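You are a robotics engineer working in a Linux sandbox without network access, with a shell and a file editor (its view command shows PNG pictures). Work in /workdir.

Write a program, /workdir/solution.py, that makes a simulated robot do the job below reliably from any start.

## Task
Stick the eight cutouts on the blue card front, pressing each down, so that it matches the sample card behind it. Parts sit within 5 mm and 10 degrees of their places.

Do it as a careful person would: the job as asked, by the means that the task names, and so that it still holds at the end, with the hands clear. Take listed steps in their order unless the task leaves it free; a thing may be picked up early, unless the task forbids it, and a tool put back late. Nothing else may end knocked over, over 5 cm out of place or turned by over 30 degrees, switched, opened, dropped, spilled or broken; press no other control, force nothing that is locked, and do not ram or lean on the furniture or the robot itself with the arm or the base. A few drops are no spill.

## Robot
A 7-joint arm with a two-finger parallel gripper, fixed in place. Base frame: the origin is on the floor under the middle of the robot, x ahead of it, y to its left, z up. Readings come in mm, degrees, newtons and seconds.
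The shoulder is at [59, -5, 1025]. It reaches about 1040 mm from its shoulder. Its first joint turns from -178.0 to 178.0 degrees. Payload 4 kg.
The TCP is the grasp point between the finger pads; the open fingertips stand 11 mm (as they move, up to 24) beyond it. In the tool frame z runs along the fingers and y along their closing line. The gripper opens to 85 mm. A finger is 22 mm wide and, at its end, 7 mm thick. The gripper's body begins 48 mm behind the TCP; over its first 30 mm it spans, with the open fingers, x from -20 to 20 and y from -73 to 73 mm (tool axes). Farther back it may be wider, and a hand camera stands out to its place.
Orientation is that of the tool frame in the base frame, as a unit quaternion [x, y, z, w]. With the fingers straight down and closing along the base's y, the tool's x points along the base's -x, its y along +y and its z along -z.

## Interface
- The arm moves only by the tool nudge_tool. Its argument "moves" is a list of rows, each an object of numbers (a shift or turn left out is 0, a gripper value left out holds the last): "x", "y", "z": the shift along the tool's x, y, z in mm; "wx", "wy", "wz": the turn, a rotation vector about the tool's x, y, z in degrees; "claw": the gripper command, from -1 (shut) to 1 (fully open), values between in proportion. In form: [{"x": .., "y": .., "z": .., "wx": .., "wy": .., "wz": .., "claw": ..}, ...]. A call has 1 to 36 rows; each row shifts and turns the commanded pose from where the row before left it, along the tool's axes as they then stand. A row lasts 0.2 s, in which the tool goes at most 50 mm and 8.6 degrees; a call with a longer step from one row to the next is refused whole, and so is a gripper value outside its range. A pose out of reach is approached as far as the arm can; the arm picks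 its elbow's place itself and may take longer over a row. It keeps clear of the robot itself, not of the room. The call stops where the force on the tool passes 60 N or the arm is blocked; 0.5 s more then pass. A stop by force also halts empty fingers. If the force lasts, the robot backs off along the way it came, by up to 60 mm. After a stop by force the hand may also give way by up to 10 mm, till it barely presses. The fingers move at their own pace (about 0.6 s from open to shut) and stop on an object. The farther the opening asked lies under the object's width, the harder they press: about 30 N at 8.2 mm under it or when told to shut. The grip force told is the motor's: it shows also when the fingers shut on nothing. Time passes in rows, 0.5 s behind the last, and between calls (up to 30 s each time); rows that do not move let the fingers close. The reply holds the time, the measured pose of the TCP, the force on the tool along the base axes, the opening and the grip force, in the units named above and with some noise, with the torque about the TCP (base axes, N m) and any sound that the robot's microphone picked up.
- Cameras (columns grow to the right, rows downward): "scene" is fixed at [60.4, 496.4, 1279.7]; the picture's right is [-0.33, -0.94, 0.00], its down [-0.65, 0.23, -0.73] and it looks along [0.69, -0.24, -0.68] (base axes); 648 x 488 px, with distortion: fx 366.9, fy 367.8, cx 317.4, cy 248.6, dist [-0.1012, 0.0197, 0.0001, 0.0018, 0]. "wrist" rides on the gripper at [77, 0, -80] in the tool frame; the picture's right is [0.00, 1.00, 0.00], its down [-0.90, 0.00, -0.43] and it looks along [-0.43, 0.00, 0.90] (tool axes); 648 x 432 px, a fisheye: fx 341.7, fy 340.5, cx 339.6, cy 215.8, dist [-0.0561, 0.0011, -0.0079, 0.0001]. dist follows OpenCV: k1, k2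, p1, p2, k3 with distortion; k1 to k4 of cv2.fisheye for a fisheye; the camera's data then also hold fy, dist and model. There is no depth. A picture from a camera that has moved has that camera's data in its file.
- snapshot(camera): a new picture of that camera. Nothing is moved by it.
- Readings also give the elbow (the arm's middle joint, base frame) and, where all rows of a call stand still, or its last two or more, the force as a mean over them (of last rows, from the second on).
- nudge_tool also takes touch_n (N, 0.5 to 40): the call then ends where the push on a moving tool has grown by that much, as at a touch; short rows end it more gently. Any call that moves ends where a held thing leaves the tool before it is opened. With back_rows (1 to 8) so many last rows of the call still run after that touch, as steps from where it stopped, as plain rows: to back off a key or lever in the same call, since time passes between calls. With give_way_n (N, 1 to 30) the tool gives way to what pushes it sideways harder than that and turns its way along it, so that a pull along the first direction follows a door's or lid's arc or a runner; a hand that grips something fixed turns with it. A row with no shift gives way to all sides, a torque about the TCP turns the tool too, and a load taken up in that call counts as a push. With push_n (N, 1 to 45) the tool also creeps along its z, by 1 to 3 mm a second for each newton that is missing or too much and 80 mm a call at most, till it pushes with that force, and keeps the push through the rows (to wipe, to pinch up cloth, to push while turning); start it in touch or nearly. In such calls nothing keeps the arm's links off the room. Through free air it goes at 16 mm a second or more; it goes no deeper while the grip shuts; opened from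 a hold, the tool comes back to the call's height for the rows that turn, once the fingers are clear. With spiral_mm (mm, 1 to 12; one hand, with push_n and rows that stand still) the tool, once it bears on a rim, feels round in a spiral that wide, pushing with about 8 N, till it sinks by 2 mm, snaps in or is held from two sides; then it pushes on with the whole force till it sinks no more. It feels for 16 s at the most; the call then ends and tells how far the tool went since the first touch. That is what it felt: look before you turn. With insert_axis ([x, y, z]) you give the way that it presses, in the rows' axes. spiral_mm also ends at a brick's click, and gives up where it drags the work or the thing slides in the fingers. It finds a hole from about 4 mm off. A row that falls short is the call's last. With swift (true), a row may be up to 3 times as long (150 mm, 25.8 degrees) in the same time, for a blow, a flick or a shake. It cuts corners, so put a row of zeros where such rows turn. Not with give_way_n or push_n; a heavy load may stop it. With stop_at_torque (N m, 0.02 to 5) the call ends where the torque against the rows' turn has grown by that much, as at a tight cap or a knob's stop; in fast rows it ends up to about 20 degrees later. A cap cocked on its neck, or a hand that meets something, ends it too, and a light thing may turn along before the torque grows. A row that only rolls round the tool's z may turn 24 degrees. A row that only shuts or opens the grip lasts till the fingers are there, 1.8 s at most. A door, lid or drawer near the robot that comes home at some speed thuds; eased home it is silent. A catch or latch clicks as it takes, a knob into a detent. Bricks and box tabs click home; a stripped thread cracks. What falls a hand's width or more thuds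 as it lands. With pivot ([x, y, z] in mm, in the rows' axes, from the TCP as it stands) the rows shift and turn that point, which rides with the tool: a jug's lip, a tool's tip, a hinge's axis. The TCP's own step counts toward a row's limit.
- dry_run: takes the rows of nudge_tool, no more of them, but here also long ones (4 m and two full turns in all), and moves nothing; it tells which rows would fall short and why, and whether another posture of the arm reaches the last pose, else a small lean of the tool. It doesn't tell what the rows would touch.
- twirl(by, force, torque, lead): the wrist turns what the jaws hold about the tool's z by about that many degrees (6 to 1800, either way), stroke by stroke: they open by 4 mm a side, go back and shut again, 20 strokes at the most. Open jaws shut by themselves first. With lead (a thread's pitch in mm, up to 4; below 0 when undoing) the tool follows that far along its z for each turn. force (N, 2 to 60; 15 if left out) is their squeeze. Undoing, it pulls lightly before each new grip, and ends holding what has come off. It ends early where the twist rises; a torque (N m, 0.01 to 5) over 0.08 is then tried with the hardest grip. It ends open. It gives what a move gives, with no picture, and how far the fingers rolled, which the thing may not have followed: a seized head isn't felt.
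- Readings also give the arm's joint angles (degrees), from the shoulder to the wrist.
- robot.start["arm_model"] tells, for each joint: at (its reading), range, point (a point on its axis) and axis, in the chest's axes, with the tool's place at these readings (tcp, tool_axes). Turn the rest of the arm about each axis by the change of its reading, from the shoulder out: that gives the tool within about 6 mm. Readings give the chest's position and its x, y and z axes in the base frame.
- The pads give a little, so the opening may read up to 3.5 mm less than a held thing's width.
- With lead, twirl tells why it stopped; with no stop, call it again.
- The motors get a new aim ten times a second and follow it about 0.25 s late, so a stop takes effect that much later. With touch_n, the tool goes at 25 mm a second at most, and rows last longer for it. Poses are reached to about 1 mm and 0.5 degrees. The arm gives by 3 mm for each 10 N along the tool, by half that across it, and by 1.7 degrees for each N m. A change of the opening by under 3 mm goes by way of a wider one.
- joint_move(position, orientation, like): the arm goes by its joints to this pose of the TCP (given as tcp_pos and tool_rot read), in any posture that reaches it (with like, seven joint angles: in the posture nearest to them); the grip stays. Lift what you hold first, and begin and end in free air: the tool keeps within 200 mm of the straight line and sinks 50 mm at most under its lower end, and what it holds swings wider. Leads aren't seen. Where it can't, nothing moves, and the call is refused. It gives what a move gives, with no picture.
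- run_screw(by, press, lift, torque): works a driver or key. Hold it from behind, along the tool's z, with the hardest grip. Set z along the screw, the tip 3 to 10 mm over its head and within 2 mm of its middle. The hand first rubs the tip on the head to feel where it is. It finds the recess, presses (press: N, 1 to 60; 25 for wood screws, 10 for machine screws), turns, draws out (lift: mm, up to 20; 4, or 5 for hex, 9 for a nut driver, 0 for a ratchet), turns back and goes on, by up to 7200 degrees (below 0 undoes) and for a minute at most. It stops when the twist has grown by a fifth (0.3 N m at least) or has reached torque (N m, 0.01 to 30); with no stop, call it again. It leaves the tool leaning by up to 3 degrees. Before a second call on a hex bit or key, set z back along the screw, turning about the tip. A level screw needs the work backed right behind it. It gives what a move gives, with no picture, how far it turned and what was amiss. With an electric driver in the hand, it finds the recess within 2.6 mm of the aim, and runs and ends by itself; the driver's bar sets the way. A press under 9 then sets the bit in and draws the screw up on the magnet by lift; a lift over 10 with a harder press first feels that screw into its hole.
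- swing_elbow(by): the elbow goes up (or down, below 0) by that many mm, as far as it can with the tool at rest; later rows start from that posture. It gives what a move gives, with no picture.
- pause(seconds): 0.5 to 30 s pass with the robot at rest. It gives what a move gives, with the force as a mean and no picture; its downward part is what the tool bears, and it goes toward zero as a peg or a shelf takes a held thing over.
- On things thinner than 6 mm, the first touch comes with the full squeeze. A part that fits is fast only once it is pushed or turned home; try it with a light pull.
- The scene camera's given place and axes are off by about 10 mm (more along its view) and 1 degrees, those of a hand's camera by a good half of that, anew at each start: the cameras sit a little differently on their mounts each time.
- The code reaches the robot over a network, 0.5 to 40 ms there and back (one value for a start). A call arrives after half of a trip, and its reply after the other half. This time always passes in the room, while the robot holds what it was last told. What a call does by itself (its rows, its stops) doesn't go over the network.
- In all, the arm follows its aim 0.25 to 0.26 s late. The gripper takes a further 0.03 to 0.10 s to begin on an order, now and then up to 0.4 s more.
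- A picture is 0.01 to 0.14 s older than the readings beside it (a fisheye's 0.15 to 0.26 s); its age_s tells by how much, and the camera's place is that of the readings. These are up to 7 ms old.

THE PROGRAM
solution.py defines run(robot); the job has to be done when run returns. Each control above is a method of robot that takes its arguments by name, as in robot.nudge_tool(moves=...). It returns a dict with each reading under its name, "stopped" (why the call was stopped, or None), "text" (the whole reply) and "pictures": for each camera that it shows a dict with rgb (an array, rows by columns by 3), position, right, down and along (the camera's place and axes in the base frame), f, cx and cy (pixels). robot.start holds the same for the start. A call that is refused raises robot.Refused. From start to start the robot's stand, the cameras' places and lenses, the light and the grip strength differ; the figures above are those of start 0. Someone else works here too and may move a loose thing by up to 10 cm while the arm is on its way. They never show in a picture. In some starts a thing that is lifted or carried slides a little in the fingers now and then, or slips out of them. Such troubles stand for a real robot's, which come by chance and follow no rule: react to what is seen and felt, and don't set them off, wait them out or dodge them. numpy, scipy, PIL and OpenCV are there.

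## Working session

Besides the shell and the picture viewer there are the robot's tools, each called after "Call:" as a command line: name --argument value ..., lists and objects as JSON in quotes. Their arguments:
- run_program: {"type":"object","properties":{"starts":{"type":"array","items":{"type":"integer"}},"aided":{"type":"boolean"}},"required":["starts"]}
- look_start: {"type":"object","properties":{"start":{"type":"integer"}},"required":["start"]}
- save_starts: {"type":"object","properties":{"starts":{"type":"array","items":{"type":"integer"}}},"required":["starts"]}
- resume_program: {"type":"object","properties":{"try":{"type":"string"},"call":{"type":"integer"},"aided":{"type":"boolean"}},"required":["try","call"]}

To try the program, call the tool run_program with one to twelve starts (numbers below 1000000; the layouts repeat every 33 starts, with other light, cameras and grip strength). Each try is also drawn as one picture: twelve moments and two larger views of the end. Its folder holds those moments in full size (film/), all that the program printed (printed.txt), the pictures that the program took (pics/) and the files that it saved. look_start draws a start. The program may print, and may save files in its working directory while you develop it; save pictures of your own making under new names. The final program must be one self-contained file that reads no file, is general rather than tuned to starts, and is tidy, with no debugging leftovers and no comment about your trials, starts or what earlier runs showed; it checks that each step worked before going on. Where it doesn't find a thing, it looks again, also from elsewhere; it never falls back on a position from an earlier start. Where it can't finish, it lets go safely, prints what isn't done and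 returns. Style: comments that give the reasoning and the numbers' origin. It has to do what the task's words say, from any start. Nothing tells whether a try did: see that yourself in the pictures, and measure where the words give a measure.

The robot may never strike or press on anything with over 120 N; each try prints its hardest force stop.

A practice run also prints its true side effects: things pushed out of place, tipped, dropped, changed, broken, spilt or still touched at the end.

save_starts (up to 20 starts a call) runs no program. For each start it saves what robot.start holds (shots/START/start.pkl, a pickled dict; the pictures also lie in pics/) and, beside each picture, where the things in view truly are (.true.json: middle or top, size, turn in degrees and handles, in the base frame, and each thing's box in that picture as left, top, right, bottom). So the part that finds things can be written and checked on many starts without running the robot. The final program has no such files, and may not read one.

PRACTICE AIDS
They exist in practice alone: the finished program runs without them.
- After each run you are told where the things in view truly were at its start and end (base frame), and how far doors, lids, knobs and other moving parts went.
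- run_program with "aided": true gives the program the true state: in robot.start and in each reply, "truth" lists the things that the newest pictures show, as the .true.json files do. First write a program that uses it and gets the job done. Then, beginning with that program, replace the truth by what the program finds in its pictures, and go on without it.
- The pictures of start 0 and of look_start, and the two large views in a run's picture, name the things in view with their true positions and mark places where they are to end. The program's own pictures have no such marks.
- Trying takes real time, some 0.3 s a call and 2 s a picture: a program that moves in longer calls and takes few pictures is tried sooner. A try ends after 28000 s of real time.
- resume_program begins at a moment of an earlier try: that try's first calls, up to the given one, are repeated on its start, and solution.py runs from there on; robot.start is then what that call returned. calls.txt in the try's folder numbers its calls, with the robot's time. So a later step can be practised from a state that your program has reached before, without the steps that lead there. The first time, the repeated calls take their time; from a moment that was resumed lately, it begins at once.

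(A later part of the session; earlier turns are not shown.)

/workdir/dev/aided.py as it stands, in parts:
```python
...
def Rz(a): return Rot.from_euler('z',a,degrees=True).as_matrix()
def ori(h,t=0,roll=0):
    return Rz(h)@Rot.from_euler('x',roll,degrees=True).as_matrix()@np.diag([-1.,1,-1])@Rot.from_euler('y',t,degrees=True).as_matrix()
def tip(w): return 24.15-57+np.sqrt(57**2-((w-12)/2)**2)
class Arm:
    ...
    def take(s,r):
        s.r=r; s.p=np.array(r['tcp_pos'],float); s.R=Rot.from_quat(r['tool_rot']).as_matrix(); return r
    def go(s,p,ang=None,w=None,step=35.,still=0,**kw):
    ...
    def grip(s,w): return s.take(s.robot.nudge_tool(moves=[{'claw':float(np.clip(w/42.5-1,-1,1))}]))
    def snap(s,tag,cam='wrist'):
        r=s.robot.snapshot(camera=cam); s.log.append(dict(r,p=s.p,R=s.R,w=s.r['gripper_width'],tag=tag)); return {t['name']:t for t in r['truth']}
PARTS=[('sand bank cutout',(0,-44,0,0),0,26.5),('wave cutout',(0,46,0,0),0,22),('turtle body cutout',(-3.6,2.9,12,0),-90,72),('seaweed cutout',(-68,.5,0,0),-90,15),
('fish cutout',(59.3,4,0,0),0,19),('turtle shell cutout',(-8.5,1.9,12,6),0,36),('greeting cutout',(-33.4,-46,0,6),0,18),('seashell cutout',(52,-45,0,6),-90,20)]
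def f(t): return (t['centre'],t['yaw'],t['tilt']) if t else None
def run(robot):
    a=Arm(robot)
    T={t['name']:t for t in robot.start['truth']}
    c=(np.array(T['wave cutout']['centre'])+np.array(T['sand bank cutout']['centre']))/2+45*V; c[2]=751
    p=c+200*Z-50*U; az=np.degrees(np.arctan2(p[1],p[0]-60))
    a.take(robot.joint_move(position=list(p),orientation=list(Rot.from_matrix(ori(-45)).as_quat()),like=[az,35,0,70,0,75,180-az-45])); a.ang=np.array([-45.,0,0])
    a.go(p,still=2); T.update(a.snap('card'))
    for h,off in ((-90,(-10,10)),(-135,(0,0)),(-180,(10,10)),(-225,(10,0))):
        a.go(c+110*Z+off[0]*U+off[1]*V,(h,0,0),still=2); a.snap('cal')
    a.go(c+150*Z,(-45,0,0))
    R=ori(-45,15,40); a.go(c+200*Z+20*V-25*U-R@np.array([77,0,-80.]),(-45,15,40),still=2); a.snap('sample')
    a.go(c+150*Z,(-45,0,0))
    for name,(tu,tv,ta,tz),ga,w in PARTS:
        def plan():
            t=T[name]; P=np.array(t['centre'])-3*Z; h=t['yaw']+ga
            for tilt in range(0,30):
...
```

```bash
cd /workdir; python3 - <<'E'
s=open('dev/aided.py').read()
s=s[:s.index("    for h,off in")]+'''
    for (name,(tu,tv,ta,tz),ga,w),tv in ((PARTS[0],-25),(PARTS[6],32)):
        tu=tz=0; half={'g':9+7.5,'s':14+7.5}[name[0]]; D=V
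        t=T[name]; P=np.array(t['centre'])-3*Z; h=-45; tcp=P+(tip(w)+.8)*Z
        a.go(tcp+50*Z,(h,0,0),w=w+16,still=2); a.go(tcp,step=8,still=2); a.grip(w-9); g=a.p.copy()
        a.go(g+35*Z,step=10); Q=c+tu*U+tv*V+tz*Z; put=Q+g-P
        a.go(put+35*Z,still=1); a.go(put+6*Z,still=2)
        r=a.go(put-4*Z,step=.7,touch_n=1); Q0=Q
        def where():
            t=a.snap('x'); return np.array(t[name]['centre'])-3*Z,t
        def shove(label):
            a.go(put+25*Z,w=0,still=3); Q,t=where(); sg=1 if (Q-Q0)@D<0 else -1; S=Q-sg*(half+1.5)*D+(tip(0)+1.5)*Z
            a.go(S+20*Z); a.go(S,step=6,still=2); out=[]
            for th in (1,2,4):
                r=a.take(robot.nudge_tool(moves=[dict(zip('xyz',map(float,a.R.T@D*sg*.2)))]*(30 if th==1 else 12),touch_n=th))
                out.append((th,bool(r['stopped']),round(float((a.p-S)@D*sg),1),round(float(-np.array(r['ft_force'])@D*sg),1)))
                if not r['stopped']: break
            a.go(S-sg*2*D); a.go(S+30*Z,still=1); Q2,t=where(); print(label,out,'moved',round((Q2-Q)@D*sg,1),t['blue card front']['centre'])
            return Q2
        a.grip(w+9); a.go(put+25*Z); Q=shove(name+' unpressed')
        for F,n in ((2,8),(5,8),(12,8),(12,30),(20,10),(30,10),(5,30)):
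            S=Q+(6+tip(0))*Z
            a.go(S+10*Z,w=0,still=3); r=a.go(S-4*Z,step=1,touch_n=1)
            r=a.take(robot.nudge_tool(moves=[{'x':0}]*n,push_n=F))
            a.go(a.p+12*Z,step=3); Q=shove(f'  press {F} {n} {r["mean force"][2]}')
        a.go(a.p+30*Z)
    out=[]
    for k in range(12): r=a.take(robot.pause(seconds=.5)); out.append(r['tcp_pos'])
    print(out)
'''
open('solution.py','w').write(s)
E
```

```text
(no output)
```

Call:
run_program --starts '[0]' --aided true

```text
start 0: the program ran to its end; ended at 398 s after 239 calls; force stops 0; side effects: none; picture: runs/012_start0/film.png
truly, at the start (base frame, mm): sand bank cutout middle [361.0, 481.0, 759.0], turned -45.0 degrees; wave cutout middle [665.0, 177.0, 759.0], turned -45.0 degrees; turtle body cutout middle [703.0, 251.0, 759.0], turned -45.0 degrees; seaweed cutout middle [767.0, 187.0, 759.0], turned -45.0 degrees; fish cutout middle [445.0, 502.0, 759.0], turned -45.0 degrees; turtle shell cutout middle [382.0, 566.0, 759.0], turned -45.0 degrees; greeting cutout middle [463.0, 583.0, 759.0], turned -45.0 degrees; seashell cutout middle [774.0, 286.0, 759.0], turned -45.0 degrees; blue card front middle [544.0, 361.0, 750.0], turned -45.0 degrees; card project board middle [580.0, 396.0, 748.0], turned -45.0 degrees; sample card middle [654.0, 470.0, 807.0], turned -45.0 degrees
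truly, at the end (base frame, mm): sand bank cutout middle [526.0, 342.0, 754.0], turned -47.0 degrees; wave cutout middle [665.0, 177.0, 759.0], turned -45.0 degrees; turtle body cutout middle [704.0, 252.0, 759.0], turned -45.0 degrees; seaweed cutout middle [767.0, 187.0, 759.0], turned -45.0 degrees; fish cutout middle [446.0, 503.0, 759.0], turned -45.0 degrees; turtle shell cutout middle [382.0, 566.0, 759.0], turned -45.0 degrees; greeting cutout middle [567.0, 382.0, 754.0], turned -45.0 degrees; seashell cutout middle [775.0, 287.0, 759.0], turned -45.0 degrees; card project board middle [580.0, 396.0, 748.0], turned -45.0 degrees; blue card front middle [544.0, 361.0, 750.0], turned -45.0 degrees; sample card middle [654.0, 470.0, 807.0], turned -45.0 degrees
sand bank cutout unpressed [(1, True, 1.1, 1.0), (2, False, 3.3, -0.6)] moved 0.0 [545.0, 361.0, 750.0]
  press 2 8 2.08 [(1, True, 3.8, 0.7), (2, True, 3.9, 1.2), (4, False, 6.1, 0.6)] moved 2.8 [545.0, 361.0, 750.0]
  press 5 8 4.48 [(1, True, 4.5, 0.8), (2, False, 6.5, -0.0)] moved 3.5 [544.0, 360.0, 750.0]
  press 12 8 11.07 [(1, True, 3.8, -0.0), (2, True, 3.9, 0.9), (4, False, 4.4, 4.3)] moved 1.4 [545.0, 361.0, 750.0]
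  press 12 30 11.81 [(1, True, 5.1, 0.3), (2, False, 6.5, 0.1)] moved 3.5 [544.0, 360.0, 750.0]
  press 20 10 17.95 [(1, True, 3.8, 0.1), (2, True, 4.0, 1.1), (4, True, 4.1, 2.1)] moved 1.4 [545.0, 361.0, 750.0]
  press 30 10 25.32 [(1, True, 2.4, 0.1), (2, True, 3.1, -0.5), (4, False, 5.2, -0.1)] moved 2.8 [545.0, 361.0, 750.0]
  press 5 30 4.93 [(1, True, 4.6, 0.3), (2, False, 6.9, -0.4)] moved 3.5 [544.0, 361.0, 750.0]
greeting cutout unpressed [(1, False, 5.2, 0.2)] moved 2.8 [544.0, 361.0, 750.0]
  press 2 8 2.22 [(1, True, 1.8, -0.4), (2, False, 4.4, 0.3)] moved 1.4 [545.0, 361.0, 750.0]
  press 5 8 4.71 [(1, True, 2.9, 0.5), (2, False, 6.2, 1.1)] moved 3.5 [545.0, 361.0, 750.0]
  press 12 8 10.73 [(1, True, 4.2, -0.9), (2, False, 6.5, 0.8)] moved 3.5 [544.0, 361.0, 750.0]
  press 12 30 11.56 [(1, True, 3.9, 0.7), (2, False, 5.8, -0.5)] moved 3.5 [545.0, 361.0, 750.0]
  press 20 10 17.6 [(1, True, 4.1, -0.1), (2, False, 6.8, 0.4)] moved 4.2 [544.0, 361.0, 750.0]
  press 30 10 24.97 [(1, True, 3.5, 0.5), (2, True, 3.6, 0.8), (4, False, 6.4, -0.1)] moved 3.5 [545.0, 362.0, 750.0]
  press 5 30 4.83 [(1, True, 3.9, -0.1), (2, False, 6.7, -0.9)] moved 4.2 [544.0, 361.0, 750.0]
[[583.0, 398.4, 836.0], [583.0, 398.4, 836.0], [583.0, 398.4, 836.0], [583.0, 398.4, 836.0], [583.0, 398.4, 836.0], [583.0, 398.4, 836.0], [583.0, 398.4, 836.0], [583.0, 398.4, 836.0], [583.0, 398.4, 836.0], [583.0, 398.4, 836.0], [583.0, 398.4, 836.0], [583.0, 398.4, 836.0]]
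```

```bash
cd /workdir; python3 - <<'E'
s=open('dev/aided.py').read()
s=s[:s.index("    for h,off in")]+'''
    def cam(at,h,ang):
        R=ori(*ang); a.go(at+h*Z-R@np.array([77,0,-80.]),ang,still=2)
    for h in (-90,-135,-180,-225):
        a.go(c+110*Z,(h,0,0),still=2); a.snap('cal')
    a.go(c+150*Z,(-45,0,0))
    cam(c+20*V-75*U,210,(-45,0,40)); a.snap('sample')
    cam(c+0*V-10*U,190,(-45,15,45)); a.snap('sample')
    a.go(c+170*Z,(-45,0,0))
    cam(c+15*V-310*U,230,(-45,0,0)); T.update(a.snap('survey'))
    cam(c+0*V+110*U,230,(-45,-5,0)); T.update(a.snap('survey'))
    a.go(c+120*Z,(-45,0,0)); a.go(c+50*Z,w=0)
    clear=[.8,0,-1.][int(robot.start['tcp_pos'][0]*10)%3]; print('clear',clear)
    for name,(tu,tv,ta,tz),ga,w in PARTS:
      for attempt in range(3):
        gy=-9.5 if 'weed' in name else 0
        def plan():
            t=T[name]; P=np.array(t['centre'])-3*Z; h=t['yaw']+ga; G=P+Rz(t['yaw'])@np.array([0,gy,0])
            for tilt in range(0,30):
                for hh in (h,h-180):
                    R=ori(hh,tilt); xg=-min(5,tilt*.3)*(0 if gy else 1)
                    tcp=G-R@np.array([xg,0,tip(w)]); low=(tcp+R@np.array([-11,0,tip(w)]))[2]; tcp[2]+=P[2]+(clear if P[2]>755 else .8)-low
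                    if np.linalg.norm(tcp+40*Z-309.5*R[:,2]-[60,0,1025])<722: return P,hh,tilt,tcp,t['yaw']
        P,h,tilt,tcp,yaw=plan(); P0=P
        a.go(np.r_[a.p[:2],max(a.p[2],tcp[2]+50)])
        a.go(tcp+50*Z+(Rz(h)@np.array([45,0,0]) if h<-90 or tcp[0]<650 else 0),(h,tilt,0),w=min(85,w+30),still=2); T.update(a.snap(name+' hover'))
        P,h,tilt,tcp,yaw=plan()
        a.go(tcp+20*Z,(h,tilt,0),w=min(85,w+16),still=2); T.update(a.snap(name+' low')); P,h,tilt,tcp,yaw=plan()
        if np.linalg.norm(P-P0)>2: print('MOVED',name,P0,f(T[name]))
        a.go(tcp+15*Z,(h,tilt,0)); r=a.go(tcp,step=5,touch_n=5,still=0)
        r=a.grip(w-9); g=a.p.copy(); w0=r['gripper_width']
        r=a.go(g+35*Z,step=10,still=2); t=a.snap(name+' lifted'); T.update(t); s1=(w0,r['gripper_width'],t[name]['tilt'] if name in t else None)
        d=-45+ta-yaw; Q=c+tu*U+tv*V+tz*Z; put=Q+Rz(d)@(g-P)
        a.go(np.r_[put[:2],a.p[2]],(h+d,tilt,0),still=1)
        r=a.go(put+15*Z,still=2); t=a.snap(name+' over'); T.update(t)
        e=np.array(T[name]['centre'])-Q-18*Z-(a.p-put-15*Z); ey=T[name]['yaw']+45-ta
        msg=f'{name[:9]} t{tilt} w{s1} over w{r["gripper_width"]} {np.round(e,1)} {ey} {T[name]["tilt"]}'
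        if r['gripper_width']<w-5:
            print('LOST',msg,f(T[name])); a.go(a.p+80*Z,w=85,still=2); T.update(a.snap(name+' lost')); T.update(a.snap('lost scene','scene')); print(f(T[name])); continue
        r=a.go(put-4*Z,step=1.5,touch_n=4); msg+=f' touch {a.p[2]-put[2]:.1f}'
        r=a.grip(min(85,r['gripper_width']+8))
        a.go(a.p+30*Z,step=10,still=2); t=a.snap(name+' released'); T.update(t)
        e=np.array(T[name]['centre'])-Q-3*Z; ey=T[name]['yaw']+45-ta; print(msg,'end',np.round(e,1),ey)
        if np.linalg.norm(e)>3.5 or abs(ey)>6: continue
        S=Q+(6+tip(0))*Z
        a.go(S+10*Z,(h+d,0,0),w=0,still=3); r=a.go(S-4*Z,step=2,touch_n=3)
        r=a.take(robot.nudge_tool(moves=[{'x':0}]*8,push_n=10)); a.go(S+12*Z,step=4); break
    a.go(a.p+60*Z); a.go(c+130*Z,(-45,0,0),w=85,still=2); a.snap('end')
    pickle.dump(a.log,open('log.pkl','wb'))
'''
open('solution.py','w').write(s); open('dev/aided2.py','w').write(s)
E
```

```text
(no output)
```

Call:
run_program --starts '[1,2,6,7,8,15,22,31]' --aided true

```text
start 1: the program ran to its end; ended at 246 s after 194 calls; force stops 0; side effects: none; picture: runs/013_start1/film.png
truly, at the start (base frame, mm): sand bank cutout middle [325.0, 445.0, 759.0], turned -45.0 degrees; wave cutout middle [629.0, 141.0, 759.0], turned -45.0 degrees; turtle body cutout middle [668.0, 216.0, 759.0], turned -45.0 degrees; seaweed cutout middle [731.0, 152.0, 759.0], turned -45.0 degrees; fish cutout middle [410.0, 467.0, 759.0], turned -45.0 degrees; turtle shell cutout middle [346.0, 530.0, 759.0], turned -45.0 degrees; greeting cutout middle [428.0, 548.0, 759.0], turned -45.0 degrees; seashell cutout middle [739.0, 251.0, 759.0], turned -45.0 degrees; blue card front middle [509.0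, 325.0, 750.0], turned -45.0 degrees; card project board middle [544.0, 361.0, 748.0], turned -45.0 degrees
truly, at the end (base frame, mm): sand bank cutout middle [480.0, 295.0, 754.0], turned -45.0 degrees; wave cutout middle [543.0, 357.0, 754.0], turned -45.0 degrees; turtle body cutout middle [507.0, 330.0, 754.0], turned -33.0 degrees; seaweed cutout middle [462.0, 373.0, 754.0], turned -41.0 degrees; fish cutout middle [553.0, 286.0, 754.0], turned -45.0 degrees; turtle shell cutout middle [505.0, 332.0, 760.0], turned -34.0 degrees; greeting cutout middle [452.0, 316.0, 760.0], turned -45.0 degrees; seashell cutout middle [514.0, 256.0, 760.0], turned -44.0 degrees; blue card front middle [510.0, 326.0, 750.0], turned -45.0 degrees; card project board middle [545.0, 361.0, 748.0], turned -45.0 degrees; sample card middle [618.0, 435.0, 807.0], turned -45.0 degrees
clear 0
sand bank t0 w(27.5, 27.5, 0) over w27.5 [ 0.5  0.3 -0.3] 0.0 0 touch 0.6 end [1.3 1.3 0. ] 0.0
wave cuto t0 w(23.1, 23.1, 2) over w23.1 [-0.2  0.3 -0.1] 0.0 2 touch -0.1 end [ 0.7 -0.3  0. ] 0.0
turtle bo t0 w(71.8, 71.8, 0) over w71.8 [ 0.1  0.5 -0.1] 0.0 0 touch 0.4 end [-1.3  0.6  0. ] 0.0
seaweed c t0 w(14.8, 14.8, 1) over w14.8 [ 0.5 -0.6  0.6] 5.0 1 touch 0.3 end [ 0.9 -0.3  0. ] 4.0
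fish cuto t0 w(19.3, 19.3, 1) over w19.3 [-0.5  0.1 -0.4] 0.0 1 touch 1.0 end [-0.6  0.3  0. ] 0.0
turtle sh t0 w(35.9, 35.9, 3) over w35.9 [-0.3 -0.4  0.9] 0.0 3 touch 0.6 end [-0.2  0.8  0. ] -1.0
greeting  t0 w(18.4, 18.4, 1) over w18.4 [0.2 0.5 0.6] 0.0 1 touch -0.5 end [-0.7  1.1  0. ] 0.0
seashell  t2 w(20.1, 20.1, 0) over w20.1 [-0.3  0.1  0.4] 0.0 0 touch 0.1 end [ 0.2 -0.2  0. ] 1.0

start 2: the program ran to its end; ended at 276 s after 228 calls; force stops 0; side effects: none; picture: runs/013_start2/film.png
truly, at the start (base frame, mm): sand bank cutout middle [290.0, 481.0, 759.0], turned -45.0 degrees; wave cutout middle [594.0, 177.0, 759.0], turned -45.0 degrees; turtle body cutout middle [632.0, 251.0, 759.0], turned -45.0 degrees; seaweed cutout middle [696.0, 187.0, 759.0], turned -45.0 degrees; fish cutout middle [374.0, 502.0, 759.0], turned -45.0 degrees; turtle shell cutout middle [311.0, 566.0, 759.0], turned -45.0 degrees; greeting cutout middle [392.0, 583.0, 759.0], turned -45.0 degrees; seashell cutout middle [703.0, 286.0, 759.0], turned -45.0 degrees; blue card front middle [474.0, 361.0, 750.0], turned -45.0 degrees; card project board middle [509.0, 396.0, 748.0], turned -45.0 degrees; sample card middle [583.0, 470.0, 807.0], turned -45.0 degrees
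truly, at the end (base frame, mm): sand bank cutout middle [442.0, 330.0, 754.0], turned -45.0 degrees; wave cutout middle [504.0, 391.0, 754.0], turned -46.0 degrees; turtle body cutout middle [471.0, 368.0, 754.0], turned -33.0 degrees; seaweed cutout middle [426.0, 408.0, 754.0], turned -41.0 degrees; fish cutout middle [519.0, 323.0, 754.0], turned -45.0 degrees; turtle shell cutout middle [471.0, 367.0, 760.0], turned -33.0 degrees; greeting cutout middle [418.0, 353.0, 760.0], turned -45.0 degrees; seashell cutout middle [479.0, 294.0, 760.0], turned -43.0 degrees; blue card front middle [474.0, 361.0, 750.0], turned -45.0 degrees; card project board middle [509.0, 396.0, 748.0], turned -45.0 degrees; sample card middle [583.0, 470.0, 807.0], turned -45.0 degrees
clear -1.0
sand bank t0 w(27.5, 27.5, 1) over w27.5 [-0.8  0.3 -0.1] 0.0 1 touch 0.9 end [-0.7  0.3  0. ] 0.0
wave cuto t0 w(23.2, 23.2, 6) over w23.2 [-0.7 -1.8  0.9] 0.0 6 touch 1.9 end [-2.3 -2.3  0. ] -1.0
turtle bo t0 w(71.7, 71.7, 2) over w71.7 [-1.7  1.2  0.6] 0.0 2 touch 1.4 end [-2.3  1.6  0. ] 0.0
seaweed c t0 w(14.9, 14.9, 1) over w14.9 [ 0.6 -0.7  0.2] 4.0 1 touch 0.6 end [ 3.9 -0.3  0. ] 5.0
seaweed c t0 w(14.4, 14.4, 0) over w14.4 [0.5 0.1 0.1] 3.0 0 touch 0.1 end [3.9 2.7 0. ] 3.0
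seaweed c t0 w(14.7, 14.7, 0) over w14.7 [-0.2  1.3  0.6] 5.0 1 touch -0.4 end [-0.1 -1.3  0. ] 4.0
fish cuto t0 w(19.3, 19.3, 3) over w19.3 [ 0.3 -0.6  0.7] 0.0 2 touch 2.8 end [0.4 1.3 0. ] 0.0
turtle sh t0 w(36.1, 36.1, 2) over w36.1 [0.4 0.  0. ] 0.0 2 touch 2.3 end [ 1.8 -1.2  0. ] 0.0
greeting  t0 w(18.1, 18.1, 1) over w18.1 [0.5 0.8 0.6] 0.0 1 touch -0.2 end [0.3 1.1 0. ] 0.0
seashell  t0 w(19.8, 19.8, 5) over w19.8 [0.  1.9 1.4] 1.0 5 touch -1.1 end [0.2 1.8 0. ] 2.0

start 6: the program ran to its end; ended at 242 s after 194 calls; force stops 0; side effects: none; picture: runs/013_start6/film.png
truly, at the start (base frame, mm): sand bank cutout middle [396.0, 375.0, 759.0], turned -45.0 degrees; wave cutout middle [700.0, 71.0, 759.0], turned -45.0 degrees; turtle body cutout middle [739.0, 145.0, 759.0], turned -45.0 degrees; seaweed cutout middle [802.0, 81.0, 759.0], turned -45.0 degrees; fish cutout middle [480.0, 396.0, 759.0], turned -45.0 degrees; turtle shell cutout middle [417.0, 460.0, 759.0], turned -45.0 degrees; greeting cutout middle [499.0, 477.0, 759.0], turned -45.0 degrees; seashell cutout middle [809.0, 180.0, 759.0], turned -45.0 degrees
truly, at the end (base frame, mm): sand bank cutout middle [550.0, 224.0, 754.0], turned -46.0 degrees; wave cutout middle [613.0, 288.0, 754.0], turned -46.0 degrees; turtle body cutout middle [579.0, 260.0, 754.0], turned -33.0 degrees; seaweed cutout middle [534.0, 306.0, 754.0], turned -41.0 degrees; fish cutout middle [623.0, 217.0, 754.0], turned -45.0 degrees; turtle shell cutout middle [576.0, 263.0, 760.0], turned -33.0 degrees; greeting cutout middle [524.0, 246.0, 760.0], turned -45.0 degrees; seashell cutout middle [584.0, 186.0, 760.0], turned -44.0 degrees; blue card front middle [581.0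, 255.0, 750.0], turned -45.0 degrees; card project board middle [615.0, 290.0, 748.0], turned -45.0 degrees; sample card middle [689.0, 364.0, 807.0], turned -45.0 degrees
clear 0.8
sand bank t0 w(27.5, 27.5, 1) over w27.5 [ 0.6 -0.4  0.7] 0.0 1 touch -0.1 end [0.3 0.3 0. ] -1.0
wave cuto t0 w(22.9, 22.9, 0) over w22.9 [ 0.8  0.3 -0.2] -1.0 0 touch -0.3 end [ 0.7 -0.3  0. ] -1.0
turtle bo t0 w(71.9, 71.9, 0) over w71.9 [-0.4 -0.1  0.1] 0.0 0 touch -0.4 end [-0.3  0.6  0. ] 0.0
seaweed c t6 w(14.8, 14.8, 1) over w14.8 [0.3 0.5 0.5] 4.0 0 touch -0.1 end [1.9 1.7 0. ] 4.0
fish cuto t0 w(19.2, 19.2, 0) over w19.2 [-0.4  0.6 -0.1] 0.0 0 touch -0.3 end [-2.6  1.3  0. ] 0.0
turtle sh t0 w(36.1, 36.1, 4) over w36.1 [ 0.5 -0.9  0.9] 0.0 4 touch 0.6 end [ 0.8 -0.2  0. ] 0.0
greeting  t0 w(18.4, 18.4, 5) over w18.4 [-0.9 -0.2  0.4] 0.0 5 touch 0.0 end [0.3 0.1 0. ] 0.0
seashell  t13 w(20.1, 20.1, 5) over w20.1 [ 0.2 -1.   0.8] 0.0 6 touch -0.1 end [-0.8 -0.2  0. ] 1.0

start 7: the program ran to its end; ended at 261 s after 210 calls; force stops 0; side effects: none; picture: runs/013_start7/film.png
truly, at the start (base frame, mm): sand bank cutout middle [361.0, 410.0, 759.0], turned -45.0 degrees; wave cutout middle [665.0, 106.0, 759.0], turned -45.0 degrees; turtle body cutout middle [703.0, 181.0, 759.0], turned -45.0 degrees; seaweed cutout middle [767.0, 116.0, 759.0], turned -45.0 degrees; fish cutout middle [445.0, 432.0, 759.0], turned -45.0 degrees; turtle shell cutout middle [382.0, 495.0, 759.0], turned -45.0 degrees; greeting cutout middle [463.0, 513.0, 759.0], turned -45.0 degrees; seashell cutout middle [774.0, 215.0, 759.0], turned -45.0 degrees; blue card front middle [544.0, 290.0, 750.0], turned -45.0 degrees; card project board middle [580.0, 325.0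, 748.0], turned -45.0 degrees
truly, at the end (base frame, mm): sand bank cutout middle [516.0, 260.0, 754.0], turned -45.0 degrees; wave cutout middle [579.0, 323.0, 754.0], turned -45.0 degrees; turtle body cutout middle [545.0, 293.0, 754.0], turned -33.0 degrees; seaweed cutout middle [499.0, 339.0, 754.0], turned -42.0 degrees; fish cutout middle [591.0, 251.0, 754.0], turned -45.0 degrees; turtle shell cutout middle [541.0, 299.0, 760.0], turned -34.0 degrees; greeting cutout middle [490.0, 281.0, 760.0], turned -45.0 degrees; seashell cutout middle [551.0, 220.0, 760.0], turned -42.0 degrees; blue card front middle [545.0, 290.0, 750.0], turned -45.0 degrees; card project board middle [580.0, 325.0, 748.0], turned -45.0 degrees; sample card middle [654.0, 399.0, 807.0], turned -45.0 degrees
clear 0
sand bank t0 w(28.0, 28.0, 3) over w28.0 [0.  0.3 0. ] 0.0 3 touch 0.3 end [1.3 0.3 0. ] -1.0
wave cuto t0 w(22.9, 22.9, 1) over w22.7 [ 0.8 -0.2 -1.3] 0.0 1 touch 0.7 end [1.7 0.7 0. ] 0.0
turtle bo t0 w(71.5, 71.5, 1) over w71.5 [-0.5 -0.3 -0.1] 0.0 1 touch 1.1 end [ 0.7 -1.4  0. ] 0.0
seaweed c t0 w(14.5, 14.5, 2) over w14.5 [1.9 0.2 0.3] 4.0 2 touch 0.0 end [1.9 0.7 0. ] 3.0
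fish cuto t0 w(19.0, 19.0, 2) over w19.0 [ 0.2 -0.2  0.4] -1.0 1 touch -0.1 end [ 0.4 -0.7  0. ] 0.0
turtle sh t0 w(35.9, 35.9, 2) over w35.9 [-0.1  0.3  0.3] 0.0 2 touch 0.6 end [-0.2  1.8  0. ] -1.0
STOP stopped in row 6: the held thing left the tool; the commanded pose is now the measured one
LOST greeting  t0 w(17.9, 9.0, 0) over w9.0 [-24.8 230.4 -15.9] 0.0 0 ([463.0, 512.0, 759.0], -45.0, 0)
([463.0, 512.0, 759.0], -45.0, 0)
greeting  t0 w(18.7, 18.7, 4) over w17.8 [1.  1.3 0.5] 0.0 4 touch 2.4 end [1.3 0.1 0. ] 0.0
seashell  t7 w(19.9, 19.9, 3) over w19.9 [-0.5 -0.6  1. ] 3.0 4 touch 1.2 end [ 1.2 -1.2  0. ] 3.0

start 8: the program ran to its end; ended at 274 s after 228 calls; force stops 0; side effects: none; picture: runs/013_start8/film.png
truly, at the start (base frame, mm): sand bank cutout middle [361.0, 339.0, 759.0], turned -45.0 degrees; wave cutout middle [665.0, 35.0, 759.0], turned -45.0 degrees; turtle body cutout middle [703.0, 110.0, 759.0], turned -45.0 degrees; seaweed cutout middle [767.0, 46.0, 759.0], turned -45.0 degrees; fish cutout middle [445.0, 361.0, 759.0], turned -45.0 degrees; turtle shell cutout middle [382.0, 424.0, 759.0], turned -45.0 degrees; greeting cutout middle [463.0, 442.0, 759.0], turned -45.0 degrees; seashell cutout middle [774.0, 145.0, 759.0], turned -45.0 degrees
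truly, at the end (base frame, mm): sand bank cutout middle [512.0, 190.0, 754.0], turned -45.0 degrees; wave cutout middle [576.0, 251.0, 754.0], turned -45.0 degrees; turtle body cutout middle [543.0, 223.0, 754.0], turned -33.0 degrees; seaweed cutout middle [497.0, 266.0, 754.0], turned -42.0 degrees; fish cutout middle [587.0, 180.0, 754.0], turned -45.0 degrees; turtle shell cutout middle [543.0, 228.0, 760.0], turned -34.0 degrees; greeting cutout middle [489.0, 211.0, 760.0], turned -45.0 degrees; seashell cutout middle [548.0, 151.0, 760.0], turned -44.0 degrees; blue card front middle [545.0, 219.0, 750.0], turned -45.0 degrees; card project board middle [580.0, 255.0, 748.0], turned -45.0 degrees; sample card middle [654.0, 328.0, 807.0], turned -45.0 degrees
clear -1.0
sand bank t0 w(27.9, 27.9, 4) over w27.9 [-0.1  1.4  1.6] 0.0 4 touch 0.1 end [-1.7  2.3  0. ] 0.0
wave cuto t0 w(23.1, 23.1, 6) over w23.1 [-1.6 -1.3  1.5] 0.0 6 touch 1.8 end [-4.3 -1.3  0. ] 1.0
wave cuto t0 w(23.0, 23.0, 1) over w23.0 [-0.9 -2.   0.2] 0.0 0 touch 0.0 end [-2.3 -0.3  0. ] 0.0
turtle bo t0 w(71.8, 71.8, 2) over w71.8 [-0.2 -0.4  0.6] 0.0 3 touch 0.2 end [-1.3 -0.4  0. ] 0.0
seaweed c t0 w(15.8, 15.8, 11) over w15.3 [ 1.7 -1.7  1.8] 3.0 11 touch 0.5 end [-0.1 -1.3  0. ] 3.0
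fish cuto t0 w(19.3, 19.3, 1) over w19.3 [0.4 0.2 0.1] 0.0 1 touch -0.1 end [-2.6  0.3  0. ] 0.0
turtle sh t0 w(36.5, 36.5, 5) over w36.5 [0.7 1.5 1.9] 0.0 5 touch 2.0 end [2.8 1.8 0. ] -1.0
greeting  t0 w(18.2, 18.2, 1) over w18.2 [-0.7 -0.7  1.2] 0.0 1 touch 0.9 end [-2.7 -2.9  0. ] 0.0
greeting  t0 w(17.9, 17.9, 1) over w17.9 [-1.9 -0.7  0.3] 1.0 0 touch -0.1 end [-0.7  1.1  0. ] 0.0
seashell  t4 w(20.1, 20.1, 1) over w20.1 [0.3 0.4 0.2] 0.0 1 touch 0.9 end [-1.8  0.8  0. ] 1.0

start 15: the program ran to its end; ended at 268 s after 238 calls; force stops 0; side effects: none; picture: runs/013_start15/film.png
truly, at the start (base frame, mm): sand bank cutout middle [396.0, 375.0, 759.0], turned -45.0 degrees; wave cutout middle [700.0, 71.0, 759.0], turned -45.0 degrees; turtle body cutout middle [739.0, 145.0, 759.0], turned -45.0 degrees; seaweed cutout middle [802.0, 81.0, 759.0], turned -45.0 degrees; fish cutout middle [480.0, 396.0, 759.0], turned -45.0 degrees; turtle shell cutout middle [417.0, 460.0, 759.0], turned -45.0 degrees; greeting cutout middle [499.0, 477.0, 759.0], turned -45.0 degrees; seashell cutout middle [809.0, 180.0, 759.0], turned -45.0 degrees
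truly, at the end (base frame, mm): sand bank cutout middle [550.0, 223.0, 754.0], turned -45.0 degrees; wave cutout middle [613.0, 287.0, 754.0], turned -45.0 degrees; turtle body cutout middle [583.0, 260.0, 754.0], turned -33.0 degrees; seaweed cutout middle [535.0, 303.0, 754.0], turned -43.0 degrees; fish cutout middle [625.0, 216.0, 754.0], turned -44.0 degrees; turtle shell cutout middle [577.0, 262.0, 760.0], turned -33.0 degrees; greeting cutout middle [526.0, 245.0, 760.0], turned -45.0 degrees; seashell cutout middle [644.0, 180.0, 753.0], turned -39.0 degrees; blue card front middle [581.0, 255.0, 750.0], turned -45.0 degrees; card project board middle [615.0, 290.0, 748.0], turned -45.0 degrees; sample card middle [689.0, 364.0, 807.0], turned -45.0 degrees
clear -1.0
sand bank t0 w(27.6, 27.6, 2) over w27.6 [ 0.  -0.   0.4] -1.0 2 touch 1.7 end [ 0.3 -0.7  0. ] 0.0
wave cuto t0 w(22.7, 22.7, 2) over w22.7 [-0.5 -0.9  0.3] 0.0 2 touch 0.9 end [-3.3  1.7  0. ] 0.0
wave cuto t0 w(22.5, 22.5, 0) over w22.5 [-1.8 -1.7 -0.3] 0.0 0 touch -0.2 end [-0.3 -0.3  0. ] 0.0
turtle bo t0 w(71.5, 71.5, 4) over w71.5 [ 0.7 -0.5  0.7] 0.0 3 touch 1.1 end [2.7 0.6 0. ] 0.0
seaweed c t6 w(14.4, 14.4, 2) over w14.4 [1.7 0.6 1.2] 1.0 2 touch 2.8 end [1.9 0.7 0. ] 2.0
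fish cuto t0 w(19.1, 19.1, 1) over w19.1 [0.3 1.4 0.6] 0.0 1 touch 0.7 end [0.4 0.3 0. ] 1.0
turtle sh t0 w(36.3, 36.3, 5) over w36.3 [-0.3 -0.7  1.4] 0.0 6 touch 0.1 end [ 1.8 -0.2  0. ] 0.0
greeting  t0 w(17.9, 17.9, 0) over w17.9 [-0.6  0.6  0.1] 0.0 0 touch 1.3 end [ 2.3 -0.9  0. ] 0.0
STOP stopped in row 1: the held thing left the tool; the commanded pose is now the measured one
LOST seashell  t13 w(20.1, 20.1, 0) over w10.6 [ 55.9  -1.4 -42.1] 8.0 9 ([641.0, 184.0, 753.0], -37.0, 9)
([641.0, 184.0, 753.0], -37.0, 9)
LOST seashell  t0 w(11.8, 11.8, 7) over w11.8 [ 58.4  -5.2 -21.3] 6.0 7 ([644.0, 181.0, 753.0], -39.0, 7)
([644.0, 181.0, 753.0], -39.0, 7)
LOST seashell  t0 w(11.3, 11.3, 7) over w11.3 [ 59.3  -4.9 -21.3] 6.0 7 ([644.0, 180.0, 753.0], -39.0, 7)
([644.0, 180.0, 753.0], -39.0, 7)

start 22: the program ran to its end; ended at 246 s after 194 calls; force stops 0; side effects: none; picture: runs/013_start22/film.png
truly, at the start (base frame, mm): sand bank cutout middle [396.0, 445.0, 759.0], turned -45.0 degrees; wave cutout middle [700.0, 141.0, 759.0], turned -45.0 degrees; turtle body cutout middle [739.0, 216.0, 759.0], turned -45.0 degrees; seaweed cutout middle [802.0, 152.0, 759.0], turned -45.0 degrees; fish cutout middle [480.0, 467.0, 759.0], turned -45.0 degrees; turtle shell cutout middle [417.0, 530.0, 759.0], turned -45.0 degrees; greeting cutout middle [499.0, 548.0, 759.0], turned -45.0 degrees; seashell cutout middle [809.0, 251.0, 759.0], turned -45.0 degrees
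truly, at the end (base frame, mm): sand bank cutout middle [549.0, 294.0, 754.0], turned -45.0 degrees; wave cutout middle [612.0, 357.0, 754.0], turned -44.0 degrees; turtle body cutout middle [580.0, 330.0, 754.0], turned -33.0 degrees; seaweed cutout middle [534.0, 372.0, 754.0], turned -42.0 degrees; fish cutout middle [626.0, 286.0, 754.0], turned -45.0 degrees; turtle shell cutout middle [576.0, 333.0, 760.0], turned -33.0 degrees; greeting cutout middle [525.0, 317.0, 760.0], turned -45.0 degrees; seashell cutout middle [585.0, 255.0, 760.0], turned -45.0 degrees; blue card front middle [581.0, 326.0, 750.0], turned -45.0 degrees; card project board middle [615.0, 361.0, 748.0], turned -45.0 degrees; sample card middle [689.0, 435.0, 807.0], turned -45.0 degrees
clear 0
sand bank t0 w(28.2, 28.2, 4) over w28.2 [-1.1 -0.6  1. ] -1.0 4 touch 0.5 end [0.3 0.3 0. ] 0.0
wave cuto t0 w(22.9, 22.9, 4) over w22.9 [-1.1 -0.7  0.4] 0.0 4 touch 0.2 end [-0.3 -0.3  0. ] 1.0
turtle bo t0 w(71.4, 71.4, 3) over w71.4 [ 0.1 -0.9  1.3] 0.0 3 touch 0.6 end [0.7 0.6 0. ] 0.0
seaweed c t8 w(14.5, 14.5, 1) over w14.5 [0.6 0.6 0.5] 3.0 1 touch -0.1 end [ 1.9 -0.3  0. ] 3.0
fish cuto t0 w(19.7, 19.7, 7) over w19.7 [0.5 1.  0. ] 1.0 6 touch 0.3 end [1.4 0.3 0. ] 0.0
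turtle sh t0 w(36.0, 36.0, 1) over w36.0 [ 0.6  0.4 -0.1] 0.0 1 touch 0.1 end [-0.2  1.8  0. ] 0.0
greeting  t0 w(18.0, 18.0, 1) over w18.0 [-0.1 -0.1 -0.5] 0.0 0 touch 0.6 end [1.3 1.1 0. ] 0.0
seashell  t16 w(20.0, 20.0, 2) over w20.0 [-0.3  0.4  1.6] 0.0 2 touch 0.3 end [ 0.2 -1.2  0. ] 0.0

start 31: the program ran to its end; ended at 261 s after 210 calls; force stops 0; side effects: none; picture: runs/013_start31/film.png
truly, at the start (base frame, mm): sand bank cutout middle [361.0, 410.0, 759.0], turned -45.0 degrees; wave cutout middle [665.0, 106.0, 759.0], turned -45.0 degrees; turtle body cutout middle [703.0, 181.0, 759.0], turned -45.0 degrees; seaweed cutout middle [767.0, 116.0, 759.0], turned -45.0 degrees; fish cutout middle [445.0, 432.0, 759.0], turned -45.0 degrees; turtle shell cutout middle [382.0, 495.0, 759.0], turned -45.0 degrees; greeting cutout middle [463.0, 513.0, 759.0], turned -45.0 degrees; seashell cutout middle [774.0, 215.0, 759.0], turned -45.0 degrees
truly, at the end (base frame, mm): sand bank cutout middle [513.0, 260.0, 754.0], turned -45.0 degrees; wave cutout middle [577.0, 321.0, 754.0], turned -45.0 degrees; turtle body cutout middle [546.0, 293.0, 754.0], turned -32.0 degrees; seaweed cutout middle [496.0, 337.0, 754.0], turned -41.0 degrees; fish cutout middle [590.0, 251.0, 754.0], turned -46.0 degrees; turtle shell cutout middle [543.0, 299.0, 760.0], turned -33.0 degrees; greeting cutout middle [489.0, 281.0, 760.0], turned -45.0 degrees; seashell cutout middle [549.0, 221.0, 760.0], turned -43.0 degrees; blue card front middle [545.0, 290.0, 750.0], turned -45.0 degrees; card project board middle [580.0, 325.0, 748.0], turned -45.0 degrees; sample card middle [654.0, 399.0, 807.0], turned -45.0 degrees
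clear -1.0
sand bank t0 w(28.0, 28.0, 3) over w28.0 [0.5 0.7 0.9] 0.0 3 touch 1.7 end [-1.7  1.3  0. ] 0.0
wave cuto t0 w(22.9, 22.9, 2) over w22.9 [-0.7 -0.8  1.2] 0.0 2 touch 2.5 end [-1.3 -1.3  0. ] 0.0
turtle bo t0 w(71.6, 71.6, 3) over w71.6 [ 1.5 -0.4  0.6] 0.0 3 touch 2.7 end [ 1.7 -1.4  0. ] 0.0
seaweed c t0 w(15.0, 15.0, 4) over w15.0 [0.6 1.6 2.4] 4.0 4 touch 1.0 end [-1.1 -1.3  0. ] 4.0
STOP stopped in row 8: the held thing left the tool; the commanded pose is now the measured one
LOST fish cuto t0 w(19.3, 19.3, 2) over w9.5 [-101.7  123.5  -15.9] 0.0 4 ([486.0, 378.0, 753.0], -45.0, 4)
([486.0, 378.0, 753.0], -45.0, 4)
fish cuto t0 w(19.1, 19.1, 4) over w19.1 [-1.4  0.5  0.3] -1.0 4 touch -0.3 end [-0.6  1.3  0. ] -1.0
turtle sh t0 w(36.3, 36.3, 6) over w36.3 [1.2 1.4 2.1] -1.0 6 touch 0.1 end [2.8 1.8 0. ] 0.0
greeting  t0 w(18.1, 18.1, 3) over w18.1 [-0.2 -0.1  0.4] 0.0 3 touch 1.4 end [-0.7  0.1  0. ] 0.0
seashell  t7 w(19.9, 19.9, 4) over w19.9 [0.2 0.6 0.9] 0.0 4 touch 2.3 end [-0.8 -0.2  0. ] 2.0
```

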